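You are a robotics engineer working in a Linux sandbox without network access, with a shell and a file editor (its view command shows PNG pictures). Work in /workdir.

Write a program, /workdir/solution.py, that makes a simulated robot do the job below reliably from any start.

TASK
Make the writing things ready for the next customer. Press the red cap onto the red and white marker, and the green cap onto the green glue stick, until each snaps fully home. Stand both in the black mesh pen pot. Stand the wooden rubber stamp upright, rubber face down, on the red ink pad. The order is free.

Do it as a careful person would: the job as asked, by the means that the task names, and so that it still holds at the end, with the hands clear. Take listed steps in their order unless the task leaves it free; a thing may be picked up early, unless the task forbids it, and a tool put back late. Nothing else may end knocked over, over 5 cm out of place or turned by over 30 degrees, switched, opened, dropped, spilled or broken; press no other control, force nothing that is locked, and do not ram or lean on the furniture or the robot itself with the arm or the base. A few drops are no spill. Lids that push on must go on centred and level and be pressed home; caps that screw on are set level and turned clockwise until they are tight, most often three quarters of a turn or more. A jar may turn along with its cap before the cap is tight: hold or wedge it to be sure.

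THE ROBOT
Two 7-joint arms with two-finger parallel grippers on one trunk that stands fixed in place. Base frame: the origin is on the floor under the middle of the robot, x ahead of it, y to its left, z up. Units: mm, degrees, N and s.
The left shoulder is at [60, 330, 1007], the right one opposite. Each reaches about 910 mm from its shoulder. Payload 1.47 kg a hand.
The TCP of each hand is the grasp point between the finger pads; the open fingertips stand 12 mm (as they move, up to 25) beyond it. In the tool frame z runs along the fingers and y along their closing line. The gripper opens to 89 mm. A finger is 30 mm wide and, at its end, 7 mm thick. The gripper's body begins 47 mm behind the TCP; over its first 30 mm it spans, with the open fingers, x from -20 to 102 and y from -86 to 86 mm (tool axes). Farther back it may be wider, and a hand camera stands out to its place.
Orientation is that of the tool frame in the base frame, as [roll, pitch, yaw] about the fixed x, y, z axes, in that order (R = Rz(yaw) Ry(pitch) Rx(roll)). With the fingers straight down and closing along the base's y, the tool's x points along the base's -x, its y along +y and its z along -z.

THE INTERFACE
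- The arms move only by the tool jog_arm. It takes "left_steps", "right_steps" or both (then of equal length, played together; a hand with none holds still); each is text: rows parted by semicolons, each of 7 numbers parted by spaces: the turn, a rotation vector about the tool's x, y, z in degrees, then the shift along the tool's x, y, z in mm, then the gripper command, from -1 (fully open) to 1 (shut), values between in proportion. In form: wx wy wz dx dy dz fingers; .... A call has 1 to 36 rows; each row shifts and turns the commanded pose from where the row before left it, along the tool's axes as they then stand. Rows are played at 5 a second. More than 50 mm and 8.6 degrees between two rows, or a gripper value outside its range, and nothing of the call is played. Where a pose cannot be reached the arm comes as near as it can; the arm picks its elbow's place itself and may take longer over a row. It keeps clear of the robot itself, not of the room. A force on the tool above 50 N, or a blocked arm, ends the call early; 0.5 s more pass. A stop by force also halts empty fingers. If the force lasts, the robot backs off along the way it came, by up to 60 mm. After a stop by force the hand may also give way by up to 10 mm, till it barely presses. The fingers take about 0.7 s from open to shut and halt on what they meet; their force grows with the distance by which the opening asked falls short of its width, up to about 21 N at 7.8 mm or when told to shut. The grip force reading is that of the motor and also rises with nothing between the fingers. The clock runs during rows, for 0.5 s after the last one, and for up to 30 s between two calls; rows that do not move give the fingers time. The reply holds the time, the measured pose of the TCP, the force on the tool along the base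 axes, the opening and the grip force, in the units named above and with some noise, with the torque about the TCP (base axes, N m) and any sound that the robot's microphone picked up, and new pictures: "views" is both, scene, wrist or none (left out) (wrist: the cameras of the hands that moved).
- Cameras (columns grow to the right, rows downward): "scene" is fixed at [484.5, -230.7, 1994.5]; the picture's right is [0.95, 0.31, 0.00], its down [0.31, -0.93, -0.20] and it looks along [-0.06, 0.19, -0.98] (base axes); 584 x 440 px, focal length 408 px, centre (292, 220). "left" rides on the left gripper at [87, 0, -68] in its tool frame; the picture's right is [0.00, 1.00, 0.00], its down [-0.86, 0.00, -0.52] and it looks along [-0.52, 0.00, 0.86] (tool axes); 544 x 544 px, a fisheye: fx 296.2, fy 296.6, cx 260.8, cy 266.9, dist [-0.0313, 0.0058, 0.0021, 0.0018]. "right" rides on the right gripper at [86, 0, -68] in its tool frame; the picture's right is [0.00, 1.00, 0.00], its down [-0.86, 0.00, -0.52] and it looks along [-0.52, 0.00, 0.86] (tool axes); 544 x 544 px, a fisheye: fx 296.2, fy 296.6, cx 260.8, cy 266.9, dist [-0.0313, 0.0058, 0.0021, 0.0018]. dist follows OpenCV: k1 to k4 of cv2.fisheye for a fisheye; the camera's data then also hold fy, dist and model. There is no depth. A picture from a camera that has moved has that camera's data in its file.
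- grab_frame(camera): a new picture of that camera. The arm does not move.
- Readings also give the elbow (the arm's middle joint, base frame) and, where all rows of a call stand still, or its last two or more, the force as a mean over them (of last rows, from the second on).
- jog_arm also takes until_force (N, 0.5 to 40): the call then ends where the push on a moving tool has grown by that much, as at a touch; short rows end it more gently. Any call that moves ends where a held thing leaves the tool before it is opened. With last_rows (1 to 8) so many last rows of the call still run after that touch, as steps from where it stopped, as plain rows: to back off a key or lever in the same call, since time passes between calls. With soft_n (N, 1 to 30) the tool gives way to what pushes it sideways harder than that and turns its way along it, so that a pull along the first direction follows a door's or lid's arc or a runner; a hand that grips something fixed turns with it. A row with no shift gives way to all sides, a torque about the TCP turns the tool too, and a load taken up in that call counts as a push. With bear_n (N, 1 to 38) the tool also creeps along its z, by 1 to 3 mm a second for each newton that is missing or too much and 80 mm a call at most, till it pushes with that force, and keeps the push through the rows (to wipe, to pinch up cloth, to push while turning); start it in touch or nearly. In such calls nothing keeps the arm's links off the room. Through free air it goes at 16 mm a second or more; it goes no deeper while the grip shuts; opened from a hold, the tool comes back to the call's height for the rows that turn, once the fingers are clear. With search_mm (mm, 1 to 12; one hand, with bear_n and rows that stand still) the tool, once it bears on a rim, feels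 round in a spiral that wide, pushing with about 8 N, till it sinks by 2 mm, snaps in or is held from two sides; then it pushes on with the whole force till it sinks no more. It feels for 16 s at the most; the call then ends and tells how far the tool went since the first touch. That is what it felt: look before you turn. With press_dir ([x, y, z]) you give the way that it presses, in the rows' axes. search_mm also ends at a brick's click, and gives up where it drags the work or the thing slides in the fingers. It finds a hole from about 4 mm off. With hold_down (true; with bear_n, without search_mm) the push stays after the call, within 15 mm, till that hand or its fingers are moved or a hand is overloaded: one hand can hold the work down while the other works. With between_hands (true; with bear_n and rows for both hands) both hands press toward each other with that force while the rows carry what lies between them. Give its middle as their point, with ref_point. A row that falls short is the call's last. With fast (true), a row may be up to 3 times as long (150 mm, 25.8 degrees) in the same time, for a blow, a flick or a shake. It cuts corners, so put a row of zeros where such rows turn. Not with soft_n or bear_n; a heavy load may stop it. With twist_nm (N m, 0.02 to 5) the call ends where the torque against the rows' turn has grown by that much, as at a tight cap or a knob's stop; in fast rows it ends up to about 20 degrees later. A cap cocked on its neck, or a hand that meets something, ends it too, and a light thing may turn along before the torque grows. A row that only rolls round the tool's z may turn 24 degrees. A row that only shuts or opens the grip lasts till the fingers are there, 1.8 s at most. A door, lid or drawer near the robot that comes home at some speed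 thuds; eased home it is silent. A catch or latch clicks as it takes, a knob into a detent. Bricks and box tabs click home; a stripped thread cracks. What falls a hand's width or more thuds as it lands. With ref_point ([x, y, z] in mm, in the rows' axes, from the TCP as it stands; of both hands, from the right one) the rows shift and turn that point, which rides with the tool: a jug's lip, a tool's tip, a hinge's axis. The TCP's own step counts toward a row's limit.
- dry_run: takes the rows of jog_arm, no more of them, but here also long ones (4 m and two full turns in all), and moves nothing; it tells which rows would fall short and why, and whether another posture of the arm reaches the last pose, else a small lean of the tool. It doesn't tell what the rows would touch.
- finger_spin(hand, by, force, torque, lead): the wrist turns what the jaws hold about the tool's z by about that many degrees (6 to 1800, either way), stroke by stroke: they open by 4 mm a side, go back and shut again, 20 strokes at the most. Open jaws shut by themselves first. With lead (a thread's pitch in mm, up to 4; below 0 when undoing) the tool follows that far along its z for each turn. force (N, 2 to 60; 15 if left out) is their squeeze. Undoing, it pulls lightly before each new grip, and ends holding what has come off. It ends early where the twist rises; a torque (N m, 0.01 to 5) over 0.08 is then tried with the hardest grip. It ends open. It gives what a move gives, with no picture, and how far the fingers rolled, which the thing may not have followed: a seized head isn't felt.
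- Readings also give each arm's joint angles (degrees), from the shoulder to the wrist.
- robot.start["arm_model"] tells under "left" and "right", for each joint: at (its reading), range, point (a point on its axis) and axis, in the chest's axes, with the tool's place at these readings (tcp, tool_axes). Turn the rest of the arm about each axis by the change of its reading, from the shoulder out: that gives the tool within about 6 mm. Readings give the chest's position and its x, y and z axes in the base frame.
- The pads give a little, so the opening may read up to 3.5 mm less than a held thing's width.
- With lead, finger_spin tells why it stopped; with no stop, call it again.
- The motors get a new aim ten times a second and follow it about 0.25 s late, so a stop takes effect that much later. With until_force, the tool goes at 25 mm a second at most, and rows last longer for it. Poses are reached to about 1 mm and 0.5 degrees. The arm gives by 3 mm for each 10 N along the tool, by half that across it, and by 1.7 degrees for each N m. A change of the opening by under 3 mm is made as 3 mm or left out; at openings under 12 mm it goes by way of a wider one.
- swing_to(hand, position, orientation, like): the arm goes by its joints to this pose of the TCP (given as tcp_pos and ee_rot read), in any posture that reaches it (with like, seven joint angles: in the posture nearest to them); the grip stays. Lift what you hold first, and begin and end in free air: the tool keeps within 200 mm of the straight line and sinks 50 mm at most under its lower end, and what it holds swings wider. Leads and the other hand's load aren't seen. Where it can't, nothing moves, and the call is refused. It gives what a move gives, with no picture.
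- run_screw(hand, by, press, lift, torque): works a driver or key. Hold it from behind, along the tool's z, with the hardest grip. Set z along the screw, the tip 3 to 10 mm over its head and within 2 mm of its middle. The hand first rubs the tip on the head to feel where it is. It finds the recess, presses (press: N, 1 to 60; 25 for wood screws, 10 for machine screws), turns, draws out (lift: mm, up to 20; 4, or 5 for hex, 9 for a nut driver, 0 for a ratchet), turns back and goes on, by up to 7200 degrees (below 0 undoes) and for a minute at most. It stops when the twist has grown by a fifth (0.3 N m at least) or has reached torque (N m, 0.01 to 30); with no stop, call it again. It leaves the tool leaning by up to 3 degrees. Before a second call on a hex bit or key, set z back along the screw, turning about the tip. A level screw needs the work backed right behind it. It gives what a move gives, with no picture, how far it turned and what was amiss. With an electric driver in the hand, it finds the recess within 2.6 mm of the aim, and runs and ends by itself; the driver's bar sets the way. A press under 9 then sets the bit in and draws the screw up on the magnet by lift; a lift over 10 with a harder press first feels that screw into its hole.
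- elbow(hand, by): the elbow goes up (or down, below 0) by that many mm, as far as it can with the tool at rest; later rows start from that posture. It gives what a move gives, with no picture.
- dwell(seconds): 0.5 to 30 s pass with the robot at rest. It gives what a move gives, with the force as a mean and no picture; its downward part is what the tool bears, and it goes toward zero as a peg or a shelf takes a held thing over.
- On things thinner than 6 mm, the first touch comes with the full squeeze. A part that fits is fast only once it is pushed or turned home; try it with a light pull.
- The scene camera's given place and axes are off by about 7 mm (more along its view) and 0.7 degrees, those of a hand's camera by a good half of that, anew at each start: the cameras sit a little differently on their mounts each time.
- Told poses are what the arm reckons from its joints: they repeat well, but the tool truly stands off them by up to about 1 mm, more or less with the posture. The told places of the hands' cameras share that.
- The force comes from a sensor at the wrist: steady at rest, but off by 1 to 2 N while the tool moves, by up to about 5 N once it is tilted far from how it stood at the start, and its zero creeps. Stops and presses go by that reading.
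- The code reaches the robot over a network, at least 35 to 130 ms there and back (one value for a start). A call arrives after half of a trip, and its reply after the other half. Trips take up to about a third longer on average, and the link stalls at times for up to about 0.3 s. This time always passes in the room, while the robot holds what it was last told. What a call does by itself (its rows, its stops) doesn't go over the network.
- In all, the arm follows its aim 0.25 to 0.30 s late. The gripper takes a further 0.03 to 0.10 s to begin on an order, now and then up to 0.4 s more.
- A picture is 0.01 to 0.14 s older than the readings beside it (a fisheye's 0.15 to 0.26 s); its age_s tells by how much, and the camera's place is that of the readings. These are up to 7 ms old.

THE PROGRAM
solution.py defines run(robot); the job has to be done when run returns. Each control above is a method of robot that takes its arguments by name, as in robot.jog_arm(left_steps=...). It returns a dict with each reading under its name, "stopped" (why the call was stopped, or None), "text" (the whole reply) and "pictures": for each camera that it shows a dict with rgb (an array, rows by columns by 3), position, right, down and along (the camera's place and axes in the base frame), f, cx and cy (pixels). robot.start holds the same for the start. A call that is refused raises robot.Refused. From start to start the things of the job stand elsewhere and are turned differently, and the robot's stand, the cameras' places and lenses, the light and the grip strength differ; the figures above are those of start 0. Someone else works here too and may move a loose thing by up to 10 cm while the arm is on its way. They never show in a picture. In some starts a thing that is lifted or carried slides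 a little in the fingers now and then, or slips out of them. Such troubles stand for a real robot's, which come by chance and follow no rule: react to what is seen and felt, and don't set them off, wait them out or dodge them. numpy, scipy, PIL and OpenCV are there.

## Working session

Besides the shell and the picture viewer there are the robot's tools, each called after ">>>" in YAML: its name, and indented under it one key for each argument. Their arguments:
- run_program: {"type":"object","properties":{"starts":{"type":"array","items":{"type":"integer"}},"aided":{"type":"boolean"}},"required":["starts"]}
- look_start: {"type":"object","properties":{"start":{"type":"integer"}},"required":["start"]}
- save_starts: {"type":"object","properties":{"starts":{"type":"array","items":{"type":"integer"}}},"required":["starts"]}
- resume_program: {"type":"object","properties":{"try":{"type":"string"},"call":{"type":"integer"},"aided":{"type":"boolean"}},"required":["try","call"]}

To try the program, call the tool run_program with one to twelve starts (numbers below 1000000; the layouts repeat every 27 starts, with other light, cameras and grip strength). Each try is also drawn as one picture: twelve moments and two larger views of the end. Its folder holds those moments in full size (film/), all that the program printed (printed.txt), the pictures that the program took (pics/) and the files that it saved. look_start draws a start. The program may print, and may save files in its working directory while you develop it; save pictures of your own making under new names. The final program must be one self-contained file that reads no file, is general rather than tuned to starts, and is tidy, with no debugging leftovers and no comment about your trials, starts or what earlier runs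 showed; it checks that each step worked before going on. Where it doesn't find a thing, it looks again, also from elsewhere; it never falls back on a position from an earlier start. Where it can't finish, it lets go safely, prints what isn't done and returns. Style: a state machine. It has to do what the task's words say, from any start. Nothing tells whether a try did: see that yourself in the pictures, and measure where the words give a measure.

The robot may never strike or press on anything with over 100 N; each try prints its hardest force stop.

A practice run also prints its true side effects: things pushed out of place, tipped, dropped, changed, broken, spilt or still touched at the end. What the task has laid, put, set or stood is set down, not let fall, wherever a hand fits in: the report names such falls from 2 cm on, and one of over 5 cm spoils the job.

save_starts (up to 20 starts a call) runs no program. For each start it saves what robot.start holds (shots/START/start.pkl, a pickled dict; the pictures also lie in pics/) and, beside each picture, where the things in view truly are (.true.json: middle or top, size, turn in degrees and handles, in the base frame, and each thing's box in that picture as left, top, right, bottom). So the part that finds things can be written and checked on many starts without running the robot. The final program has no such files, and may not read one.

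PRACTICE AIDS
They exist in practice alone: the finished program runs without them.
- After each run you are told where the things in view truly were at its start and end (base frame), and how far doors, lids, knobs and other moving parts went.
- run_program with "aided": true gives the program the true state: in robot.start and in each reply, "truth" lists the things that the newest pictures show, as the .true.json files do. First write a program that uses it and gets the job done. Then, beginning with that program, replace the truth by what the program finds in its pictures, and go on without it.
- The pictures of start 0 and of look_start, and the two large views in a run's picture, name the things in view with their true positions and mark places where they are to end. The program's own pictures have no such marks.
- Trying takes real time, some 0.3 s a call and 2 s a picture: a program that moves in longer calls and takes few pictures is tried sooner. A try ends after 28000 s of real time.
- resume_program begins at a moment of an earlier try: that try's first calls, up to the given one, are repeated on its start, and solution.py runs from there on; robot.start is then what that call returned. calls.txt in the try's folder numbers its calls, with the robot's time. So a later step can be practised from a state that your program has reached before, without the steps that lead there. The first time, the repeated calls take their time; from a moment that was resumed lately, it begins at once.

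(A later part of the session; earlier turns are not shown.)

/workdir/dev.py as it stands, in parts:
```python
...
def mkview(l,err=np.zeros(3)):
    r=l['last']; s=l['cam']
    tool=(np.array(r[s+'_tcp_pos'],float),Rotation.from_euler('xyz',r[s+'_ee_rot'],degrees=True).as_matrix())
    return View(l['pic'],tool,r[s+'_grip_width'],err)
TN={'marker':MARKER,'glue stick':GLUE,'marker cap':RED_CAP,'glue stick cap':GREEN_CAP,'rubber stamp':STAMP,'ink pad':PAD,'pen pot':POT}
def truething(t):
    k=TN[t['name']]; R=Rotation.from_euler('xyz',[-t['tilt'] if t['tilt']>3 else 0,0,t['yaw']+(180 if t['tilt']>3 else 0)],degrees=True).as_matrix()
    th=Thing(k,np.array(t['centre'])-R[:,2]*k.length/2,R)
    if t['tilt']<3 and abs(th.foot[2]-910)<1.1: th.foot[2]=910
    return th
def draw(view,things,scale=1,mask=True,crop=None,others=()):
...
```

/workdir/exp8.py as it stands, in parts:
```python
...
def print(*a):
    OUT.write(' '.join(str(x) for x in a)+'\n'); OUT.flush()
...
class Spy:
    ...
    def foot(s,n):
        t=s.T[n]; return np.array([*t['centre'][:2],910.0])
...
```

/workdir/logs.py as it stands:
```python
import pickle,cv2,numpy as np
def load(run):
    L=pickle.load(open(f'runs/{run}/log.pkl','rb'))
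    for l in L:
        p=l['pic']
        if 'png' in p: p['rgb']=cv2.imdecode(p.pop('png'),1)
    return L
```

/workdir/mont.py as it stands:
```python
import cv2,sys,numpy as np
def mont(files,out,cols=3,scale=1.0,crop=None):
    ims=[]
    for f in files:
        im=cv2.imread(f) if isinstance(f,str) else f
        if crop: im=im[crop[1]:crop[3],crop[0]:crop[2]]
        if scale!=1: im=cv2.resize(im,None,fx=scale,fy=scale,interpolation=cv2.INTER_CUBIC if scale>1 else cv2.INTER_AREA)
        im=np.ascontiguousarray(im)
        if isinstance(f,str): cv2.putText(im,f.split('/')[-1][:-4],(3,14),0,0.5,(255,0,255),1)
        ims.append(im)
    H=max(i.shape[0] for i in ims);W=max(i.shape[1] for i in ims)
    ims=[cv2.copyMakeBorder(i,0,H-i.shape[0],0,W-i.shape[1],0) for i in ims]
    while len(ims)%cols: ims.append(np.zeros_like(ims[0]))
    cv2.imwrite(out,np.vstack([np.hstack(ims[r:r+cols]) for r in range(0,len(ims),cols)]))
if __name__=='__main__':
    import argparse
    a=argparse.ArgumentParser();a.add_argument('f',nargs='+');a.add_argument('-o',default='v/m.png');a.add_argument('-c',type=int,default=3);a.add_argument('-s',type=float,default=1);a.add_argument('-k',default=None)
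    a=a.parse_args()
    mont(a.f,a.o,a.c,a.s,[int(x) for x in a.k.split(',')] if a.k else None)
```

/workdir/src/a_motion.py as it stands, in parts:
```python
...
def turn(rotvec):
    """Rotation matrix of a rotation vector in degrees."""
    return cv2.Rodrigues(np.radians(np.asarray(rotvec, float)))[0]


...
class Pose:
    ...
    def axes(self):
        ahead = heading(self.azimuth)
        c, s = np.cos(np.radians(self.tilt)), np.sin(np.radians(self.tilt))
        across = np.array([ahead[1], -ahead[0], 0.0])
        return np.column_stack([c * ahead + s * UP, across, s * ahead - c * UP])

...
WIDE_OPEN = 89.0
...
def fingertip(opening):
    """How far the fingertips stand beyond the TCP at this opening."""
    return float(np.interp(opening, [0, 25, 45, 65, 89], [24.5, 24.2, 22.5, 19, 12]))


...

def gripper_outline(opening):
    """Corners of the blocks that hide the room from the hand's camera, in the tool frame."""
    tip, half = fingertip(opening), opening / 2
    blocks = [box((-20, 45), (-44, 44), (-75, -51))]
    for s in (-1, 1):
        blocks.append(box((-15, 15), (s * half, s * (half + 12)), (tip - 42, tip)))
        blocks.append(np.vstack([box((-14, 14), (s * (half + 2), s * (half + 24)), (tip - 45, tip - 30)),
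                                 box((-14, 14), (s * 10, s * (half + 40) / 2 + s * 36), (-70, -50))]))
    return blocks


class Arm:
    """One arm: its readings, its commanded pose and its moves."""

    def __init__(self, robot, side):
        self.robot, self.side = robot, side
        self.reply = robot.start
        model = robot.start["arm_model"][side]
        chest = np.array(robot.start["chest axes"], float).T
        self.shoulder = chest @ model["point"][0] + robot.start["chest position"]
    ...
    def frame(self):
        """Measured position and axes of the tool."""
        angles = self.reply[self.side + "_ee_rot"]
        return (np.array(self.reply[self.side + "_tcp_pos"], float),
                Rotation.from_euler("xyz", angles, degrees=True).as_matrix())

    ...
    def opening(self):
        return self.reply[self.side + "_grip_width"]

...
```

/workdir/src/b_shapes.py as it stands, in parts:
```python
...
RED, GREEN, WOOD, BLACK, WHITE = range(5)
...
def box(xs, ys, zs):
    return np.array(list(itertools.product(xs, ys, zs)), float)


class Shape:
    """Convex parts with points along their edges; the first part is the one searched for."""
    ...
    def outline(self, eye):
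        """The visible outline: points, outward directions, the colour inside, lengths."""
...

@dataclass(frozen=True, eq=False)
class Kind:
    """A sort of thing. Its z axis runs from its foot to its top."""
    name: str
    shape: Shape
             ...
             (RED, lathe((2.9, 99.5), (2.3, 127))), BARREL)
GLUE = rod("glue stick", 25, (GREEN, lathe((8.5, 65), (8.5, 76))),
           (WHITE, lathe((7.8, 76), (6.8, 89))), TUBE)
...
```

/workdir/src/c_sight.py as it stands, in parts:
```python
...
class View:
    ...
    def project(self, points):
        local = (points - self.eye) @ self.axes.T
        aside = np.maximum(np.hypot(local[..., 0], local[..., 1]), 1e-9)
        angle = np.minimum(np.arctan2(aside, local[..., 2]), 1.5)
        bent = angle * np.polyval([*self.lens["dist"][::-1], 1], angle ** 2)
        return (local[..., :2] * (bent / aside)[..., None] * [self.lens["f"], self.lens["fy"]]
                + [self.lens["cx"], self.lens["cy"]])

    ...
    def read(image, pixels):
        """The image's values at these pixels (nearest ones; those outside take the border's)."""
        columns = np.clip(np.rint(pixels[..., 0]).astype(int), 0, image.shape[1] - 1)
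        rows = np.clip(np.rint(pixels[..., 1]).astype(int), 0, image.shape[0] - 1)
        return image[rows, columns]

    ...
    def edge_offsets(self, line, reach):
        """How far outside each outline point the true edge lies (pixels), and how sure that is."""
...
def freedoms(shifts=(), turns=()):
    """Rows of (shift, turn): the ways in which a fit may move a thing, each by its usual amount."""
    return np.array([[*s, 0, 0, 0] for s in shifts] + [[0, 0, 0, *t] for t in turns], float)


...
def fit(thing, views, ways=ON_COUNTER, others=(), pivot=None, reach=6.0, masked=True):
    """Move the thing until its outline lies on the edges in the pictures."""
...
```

View /workdir/v/m.png

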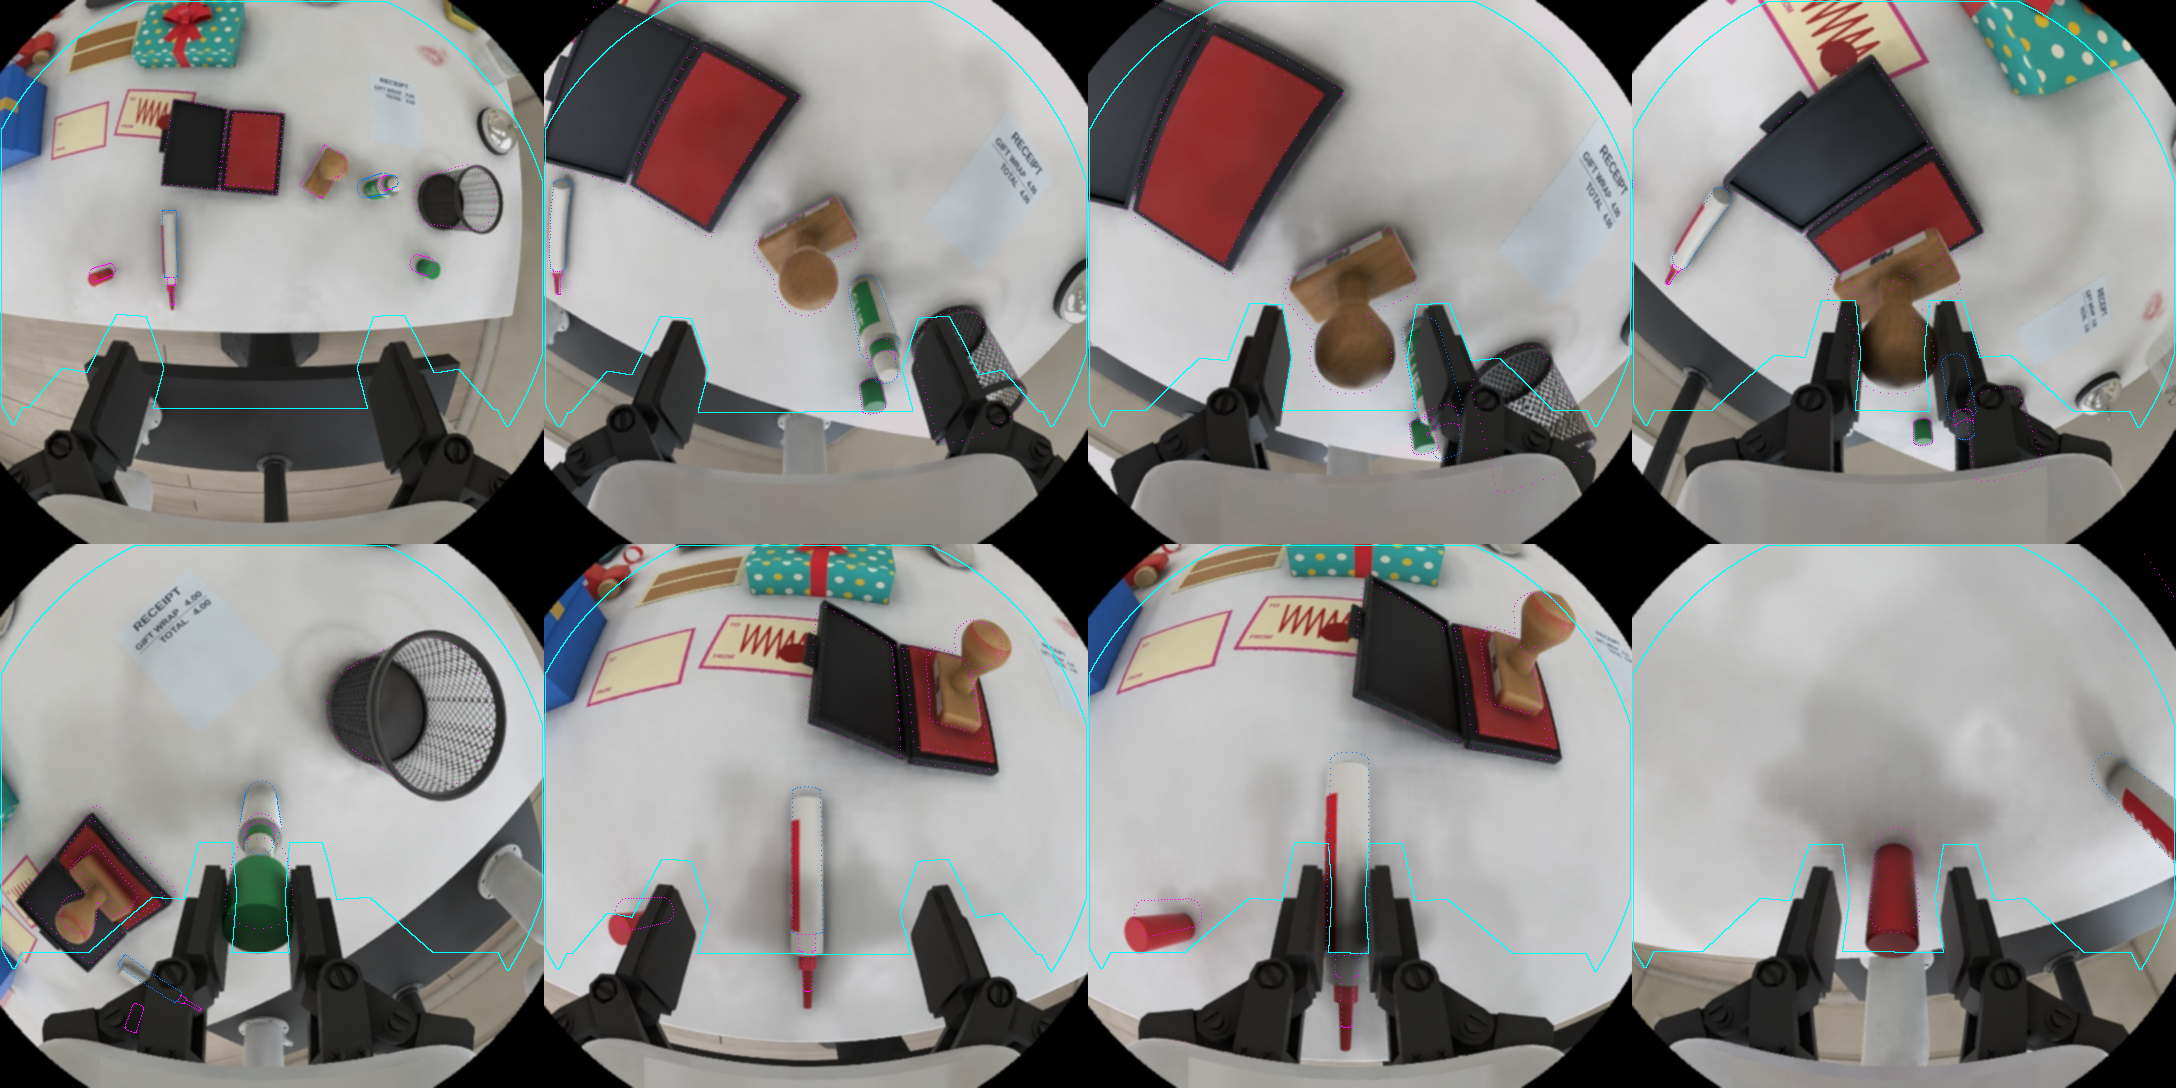

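```bash
cd /workdir && ls src
cat > truecal.py <<'E'
from dev import *
import copy,pickle
def bent(v,e):
    w=copy.copy(v); R=v.tool[1]; w.eye=v.eye+R@e[:3]; w.axes=v.axes@turn(R@e[3:]).T; return w
def solve(items,reaches=(24,16,10,6,4,3,2,2,2)):
    e=np.zeros(6); sig=np.array([3,3,3,.3,.3,.3])
    for w in reaches:
        A=np.diag(1/sig**2); b=-e/sig**2; res=[]
        for v0,things,others in items:
            v=bent(v0,e); R=v.tool[1]
            for t in things:
                ln=v.outline(t,[o for o in others if o is not t])
                if len(ln.points)<5: continue
                off,sure=v.edge_offsets(ln,w); sure=sure*v.read(v.open,ln.pixels)
                rows=-np.hstack([ln.outward@R,np.radians(np.cross(ln.points-v.eye,ln.outward))@R])*ln.scale[:,None]
                wt=sure*np.minimum(ln.lengths*ln.scale/5,1)/(1+(3*off/w)**2)/np.maximum(1,ln.scale)**2*0.1
                A+=rows.T@(wt[:,None]*rows); b+=rows.T@(wt*off); res+=list(off[sure>0.8])
        e=e+np.linalg.solve(A,b)
    return e,np.median(np.abs(res)),np.sqrt(np.diag(np.linalg.inv(A)))
if __name__=='__main__':
    out={}
    for s in (0,2,3,4,5,7,8,9,10,11,14,15):
        L=logs.load(f'012_start{s}')
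        for side in ('left','right'):
            items=[]
            for l in L:
                if l['cam']!=side or not l['seen'] or not l['tag'].split()[0] in('survey','hover','side','at','over','over2','stamp','stood'): continue
                T={n:truething(l['truth'][n]) for n in TN if n in l['seen']}
                use=[t for n,t in T.items() if n in('marker cap','glue stick cap','glue stick','marker','ink pad') and (abs(t.foot[2]-910)<0.1 or n=='marker' and abs(t.foot[2]-919)<1)]
                items.append((mkview(l),use,list(T.values())))
            e,r,sd=solve(items); out[s,side]=e; print(s,side,len(items),e,round(r,2),sd)
    pickle.dump(out,open('truecal.pkl','wb')); E=np.array(list(out.values())); print(E.mean(0),E.std(0))
E
time python3 truecal.py
```

```text
a_motion.py
b_shapes.py
c_sight.py
d_room.py
0 left 3 [-2.   -0.35  2.97  0.11  0.08  0.05] 0.33 [1.5  1.46 1.47 0.18 0.21 0.13]
0 right 11 [-0.51 -0.22 -2.56 -0.1   0.19  0.31] 0.49 [0.6  0.54 0.61 0.1  0.12 0.09]
2 left 21 [ 4.39  1.75  1.6  -0.09 -0.16 -0.06] 0.59 [0.47 0.43 0.3  0.08 0.1  0.06]
2 right 7 [ 1.36  0.92 -1.9   0.07  0.29 -0.16] 0.45 [0.97 0.92 0.77 0.14 0.14 0.14]
3 left 18 [-0.79  1.68 11.6   0.41  0.03  0.32] 0.54 [0.46 0.34 0.36 0.08 0.1  0.07]
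3 right 13 [-1.75 -2.13  1.05 -0.34 -0.06 -0.08] 0.44 [0.52 0.52 0.44 0.09 0.11 0.07]
4 left 15 [-0.73  2.85  1.55  0.21 -0.18 -0.02] 0.48 [0.49 0.39 0.39 0.08 0.1  0.07]
4 right 16 [-0.61  4.97 -2.22 -0.12 -0.19 -0.15] 0.44 [0.67 0.55 0.51 0.1  0.12 0.08]
5 left 18 [ 0.43 -1.34  5.56  0.3   0.12 -0.16] 0.51 [0.55 0.4  0.44 0.08 0.11 0.08]
5 right 13 [-0.96  3.72 -0.52 -0.03  0.53  0.04] 0.5 [0.53 0.48 0.46 0.11 0.11 0.08]
7 left 21 [-0.18 -0.81  3.22  0.11 -0.18 -0.22] 0.46 [0.41 0.4  0.29 0.07 0.08 0.05]
7 right 7 [ 3.27  2.65  0.62 -0.1  -0.07 -0.07] 0.42 [0.79 0.77 0.65 0.13 0.12 0.13]
8 left 22 [ 5.72  4.7  -4.41  0.22  0.37  0.12] 0.53 [0.48 0.38 0.34 0.07 0.09 0.06]
8 right 9 [-2.61  2.14 -2.11 -0.14  0.13 -0.18] 0.45 [0.58 0.51 0.45 0.09 0.11 0.07]
9 left 14 [ 0.51 -1.    2.78 -0.06 -0.03  0.18] 0.58 [0.65 0.52 0.4  0.1  0.11 0.09]
9 right 16 [  4.13  -0.1  -10.06  -0.09   0.21   0.04] 0.55 [0.58 0.52 0.46 0.09 0.11 0.08]
10 left 19 [ 5.64 -0.7  -3.97 -0.3  -0.08  0.08] 0.51 [0.49 0.4  0.37 0.08 0.1  0.07]
10 right 12 [-5.26 -0.97 -0.43  0.02 -0.22 -0.23] 0.48 [0.57 0.47 0.47 0.1  0.12 0.08]
11 left 3 [-0.61  0.4  -3.45 -0.21 -0.19  0.26] 0.4 [1.4  1.47 1.37 0.19 0.19 0.13]
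11 right 16 [ 2.05  2.23 -1.85  0.11 -0.14  0.17] 0.47 [0.59 0.52 0.46 0.09 0.12 0.07]
14 left 15 [-0.21  0.95 -4.68 -0.18 -0.18  0.04] 0.58 [0.59 0.43 0.47 0.09 0.11 0.08]
14 right 16 [ 3.14 -2.9  -3.93  0.03  0.12 -0.32] 0.44 [0.6  0.54 0.49 0.1  0.12 0.09]
15 left 15 [-4.17 -2.42  5.57  0.15 -0.23  0.04] 0.36 [0.56 0.4  0.52 0.08 0.11 0.09]
15 right 16 [ 1.33 -3.26 -0.63  0.08  0.1   0.17] 0.48 [0.53 0.52 0.47 0.1  0.11 0.07]
[ 0.48  0.53 -0.26  0.    0.01  0.01] [2.79 2.24 4.27 0.18 0.2  0.17]
real	0m27.767s
user	0m27.067s
sys	0m0.591s
```

```bash
cd /workdir && cat > t.py <<'E'
from truecal import *
C=pickle.load(open('truecal.pkl','rb'))
acc={}; 
def warp(v,P):
    q=np.float32(v.project(P@v.tool[1].T+v.tool[0])); return cv2.remap(v.rgb,q,None,cv2.INTER_LINEAR).astype(float)
S=8
for s in (2,3,4,5,7,8,9,10,14,15):
    L=logs.load(f'012_start{s}')
    for l in L:
        if l['cam']=='scene' or l['last'][l['cam']+'_grip_width']<88: continue
        if not l['tag'].startswith(('hover','side','survey')): continue
        v=bent(mkview(l),C[s,l['cam']]); h=v.opening/2
        Y,Z=np.meshgrid(np.arange(20,100,1/S),np.arange(25,-65,-1/S))
        for sg in (-1,1):
            acc.setdefault('face',[]).append(np.uint8(warp(v,np.dstack([Y*0+15,sg*Y,Z]))[...,1]))
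            acc.setdefault('pad',[]).append(np.uint8(warp(v,np.dstack([Y-60,Y*0+sg*h,Z]))[...,1]))
print(v.opening,len(acc['pad']))
ims=[]
for k,x0 in (('face',20),('pad',-40)):
    m=np.mean(acc[k],0); m=np.uint8(np.clip((m/200)**0.55*255,0,255)); m=cv2.cvtColor(m,cv2.COLOR_GRAY2BGR)
    for x in range(x0,x0+80,5):
        for z in range(25,-65,-5): cv2.circle(m,((x-x0)*S,(25-z)*S),1,(0,0,255),-1)
        cv2.putText(m,str(x),((x-x0)*S-8,12),0,0.4,(255,0,0))
    for z in range(20,-65,-5): cv2.putText(m,str(z),(0,(25-z)*S+4),0,0.4,(255,0,0))
    ims.append(m)
mont(ims,'v/m.png',2,1.3)
E
python3 t.py
```

```text
88.8 312
```

View /workdir/v/m.png

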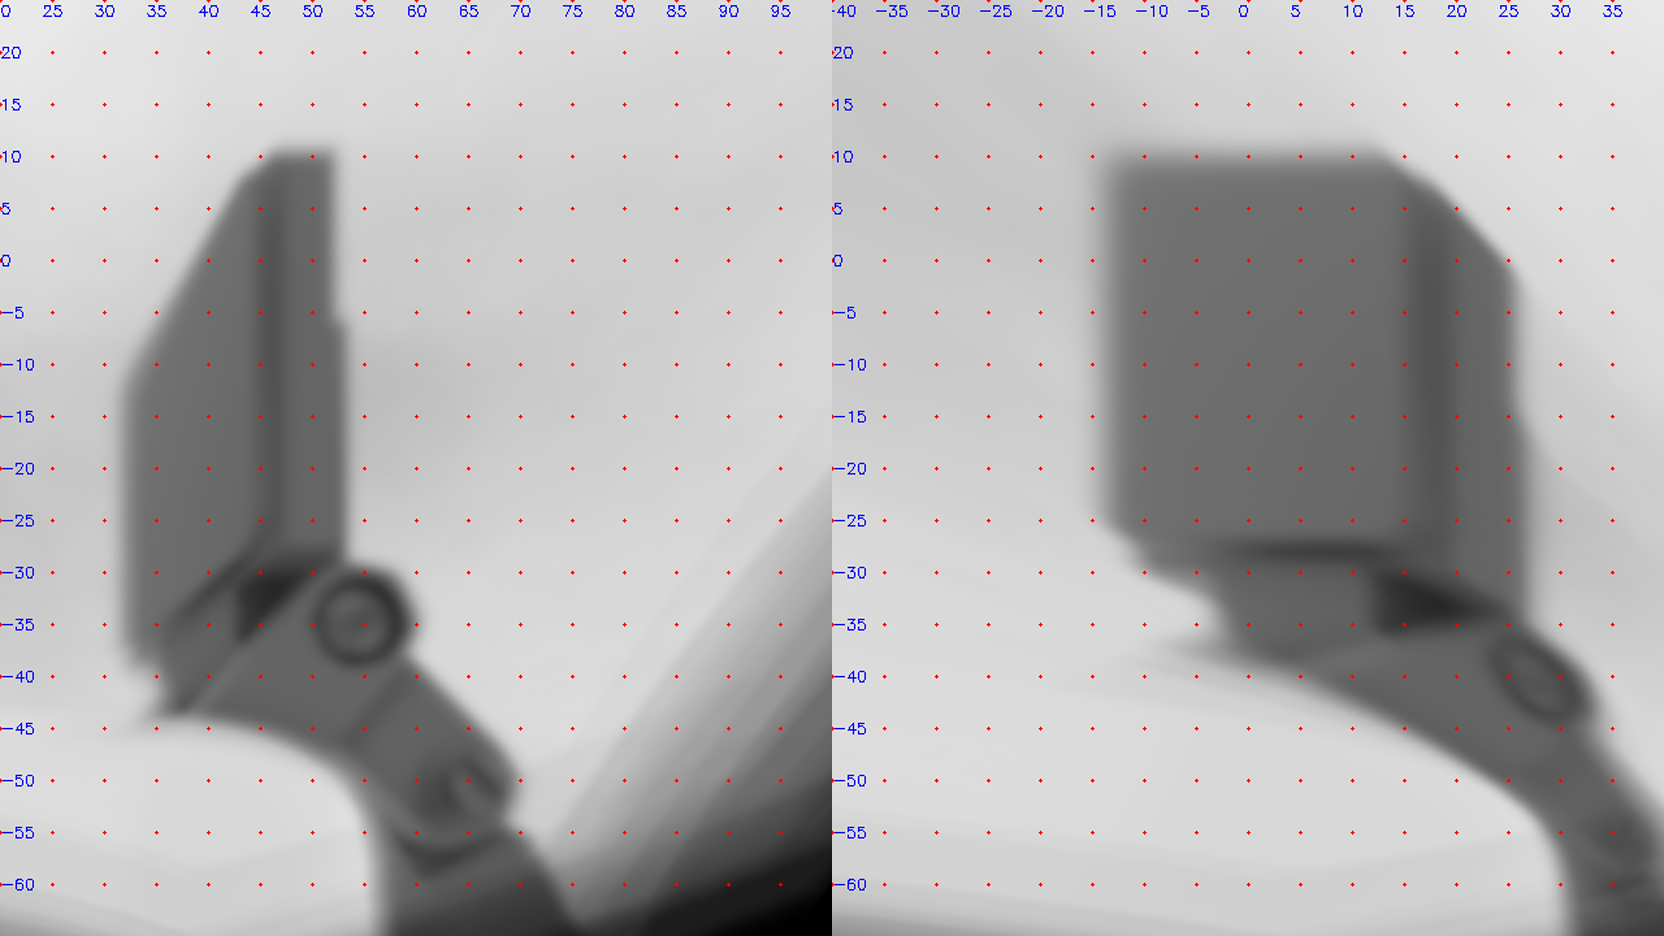

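```bash
cd /workdir && python3 - <<'E'
s=open('src/a_motion.py').read()
a=s.index('def gripper_outline'); b=s.index('class Arm:')
s=s[:a]+s[b:]
open('src/a_motion.py','w').write(s)
s=open('src/b_shapes.py').read()
s=s.replace('''

@dataclass(frozen=True, eq=False)
class Thing:''','''
FINGERS = Kind("open fingers", Shape(*[
    (BLACK, box((-half, half), (s * inner, s * outer), (-26, tip))) for s in (-1, 1)
    for half, inner, outer, tip in ((14.2, 44.4, 46.4, 10.2), (15, 46.4, 52, 10.6), (15, 52, 53.3, -6))],
    spacing=2), 0, WIDE_OPEN, ())


def gripper_blocks(opening):
    """Corners of the blocks that hide the room from the hand's camera, in the tool frame."""
    tip, half = fingertip(opening) - 1, opening / 2
    blocks = [box((-20, 37), (-40, 40), (-200, -50))]
    for s in (-1, 1):
        blocks.append(box((-15, 15), (s * half, s * (half + 9)), (tip - 42, tip)))
        blocks.append(np.vstack([box((-15, 15), (s * (half + 2), s * (half + 16)), (tip - 55, tip - 40)),
                                 box((-15, 15), (s * 45, s * 74), (-110, tip / 2 - 56))]))
    return blocks


@dataclass(frozen=True, eq=False)
class Thing:''')
open('src/b_shapes.py','w').write(s)
s=open('src/c_sight.py').read()
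s=s.replace("gripper_outline","gripper_blocks").replace("< 296)","< 300)")
open('src/c_sight.py','w').write(s)
E
cat > t.py <<'E'
from truecal import *
from scipy.optimize import least_squares
C=pickle.load(open('truecal.pkl','rb'))
items=[]
for s in (2,3,4,5,7,8,9,10,14,15):
    L=logs.load(f'012_start{s}')
    for side in ('left','right'):
        V=[mkview(l) for l in L if l['cam']==side and l['tag']=='survey']
        items.append((s,side,V))
def cal(V,kind):
    ways=freedoms(5*np.eye(3))
    # all views share the tool frame: express them in it
    W=[]
    for v in V:
        w=copy.copy(v); w.eye=(v.eye-v.tool[0])@v.tool[1]; w.axes=v.axes@v.tool[1]; W.append(w)
    t=Thing(kind,np.zeros(3),np.eye(3))
    t=fit(t,W,ways,reach=40,masked=False); t=fit(t,W,ways,reach=5,masked=False)
    return -t.foot,W,t
D=[];ims=[]
for s,side,V in items:
    e,W,t=cal(V,FINGERS); tr=C[s,side]
    P=np.array([0,0,20.]); eye=W[0].eye
    # where the true camera puts the point that this calibration sees at P
    d=e-tr[:3]-np.cross(np.radians(tr[3:]),P-eye)
    D.append(d); print(s,side,e,tr,d)
    if len(ims)<6: ims.append(draw(W[1],[t],3,False,((130,400),100)))
D=np.array(D); print(D.mean(0),D.std(0)); mont(ims,'v/m.png',3)
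E
time python3 t.py
```

```text
2 left [4.09 1.68 1.02] [ 4.39  1.75  1.6  -0.09 -0.16 -0.06] [-0.06 -0.29 -0.35]
2 right [ 0.63  0.63 -1.36] [ 1.36  0.92 -1.9   0.07  0.29 -0.16] [-1.18 -0.42  0.11]
3 left [-1.08  0.71 11.96] [-0.79  1.68 11.6   0.41  0.03  0.32] [-0.34  0.14  0.32]
3 right [-2.17 -1.61  0.46] [-1.75 -2.13  1.05 -0.34 -0.06 -0.08] [-0.32 -0.12 -0.5 ]
4 left [-1.42  1.88  1.24] [-0.73  2.85  1.55  0.21 -0.18 -0.02] [-0.41 -0.67 -0.04]
4 right [-0.52  5.04 -3.04] [-0.61  4.97 -2.22 -0.12 -0.19 -0.15] [ 0.37 -0.34 -0.54]
5 left [-0.16 -2.07  6.38] [ 0.43 -1.34  5.56  0.3   0.12 -0.16] [-0.77 -0.5   0.64]
5 right [-1.66  3.68  0.28] [-0.96  3.72 -0.52 -0.03  0.53  0.04] [-1.52 -0.02 -0.02]
7 left [-0.77 -0.64  2.75] [-0.18 -0.81  3.22  0.11 -0.18 -0.22] [-0.3   0.01 -0.19]
7 right [2.97 2.32 1.12] [ 3.27  2.65  0.62 -0.1  -0.07 -0.07] [-0.2  -0.59  0.61]
8 left [ 5.35  4.29 -3.33] [ 5.72  4.7  -4.41  0.22  0.37  0.12] [-0.93  0.11  0.52]
8 right [-2.94  2.63 -1.5 ] [-2.61  2.14 -2.11 -0.14  0.13 -0.18] [-0.53 -0.    0.42]
9 left [-0.19 -1.45  3.14] [ 0.51 -1.    2.78 -0.06 -0.03  0.18] [-0.65 -0.28  0.41]
9 right [ 2.59  1.24 -8.76] [  4.13  -0.1  -10.06  -0.09   0.21   0.04] [-1.86  1.25  0.98]
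10 left [ 5.82 -0.58 -4.25] [ 5.64 -0.7  -3.97 -0.3  -0.08  0.08] [ 0.31 -0.22 -0.15]
10 right [-6.03 -0.84 -1.38] [-5.26 -0.97 -0.43  0.02 -0.22 -0.23] [-0.43 -0.19 -0.62]
14 left [-0.82  0.65 -5.01] [-0.21  0.95 -4.68 -0.18 -0.18  0.04] [-0.33 -0.52 -0.07]
14 right [ 3.27 -2.4  -4.08] [ 3.14 -2.9  -3.93  0.03  0.12 -0.32] [-0.06  0.07 -0.34]
15 left [-5.69 -2.94  6.26] [-4.17 -2.42  5.57  0.15 -0.23  0.04] [-1.16 -0.22  1.04]
15 right [ 1.14 -2.54  0.07] [ 1.33 -3.26 -0.63  0.08  0.1   0.17] [-0.35  1.11  0.55]
[-0.54 -0.08  0.14] [0.55 0.48 0.49]
real	0m7.037s
user	0m6.827s
sys	0m0.374s
```

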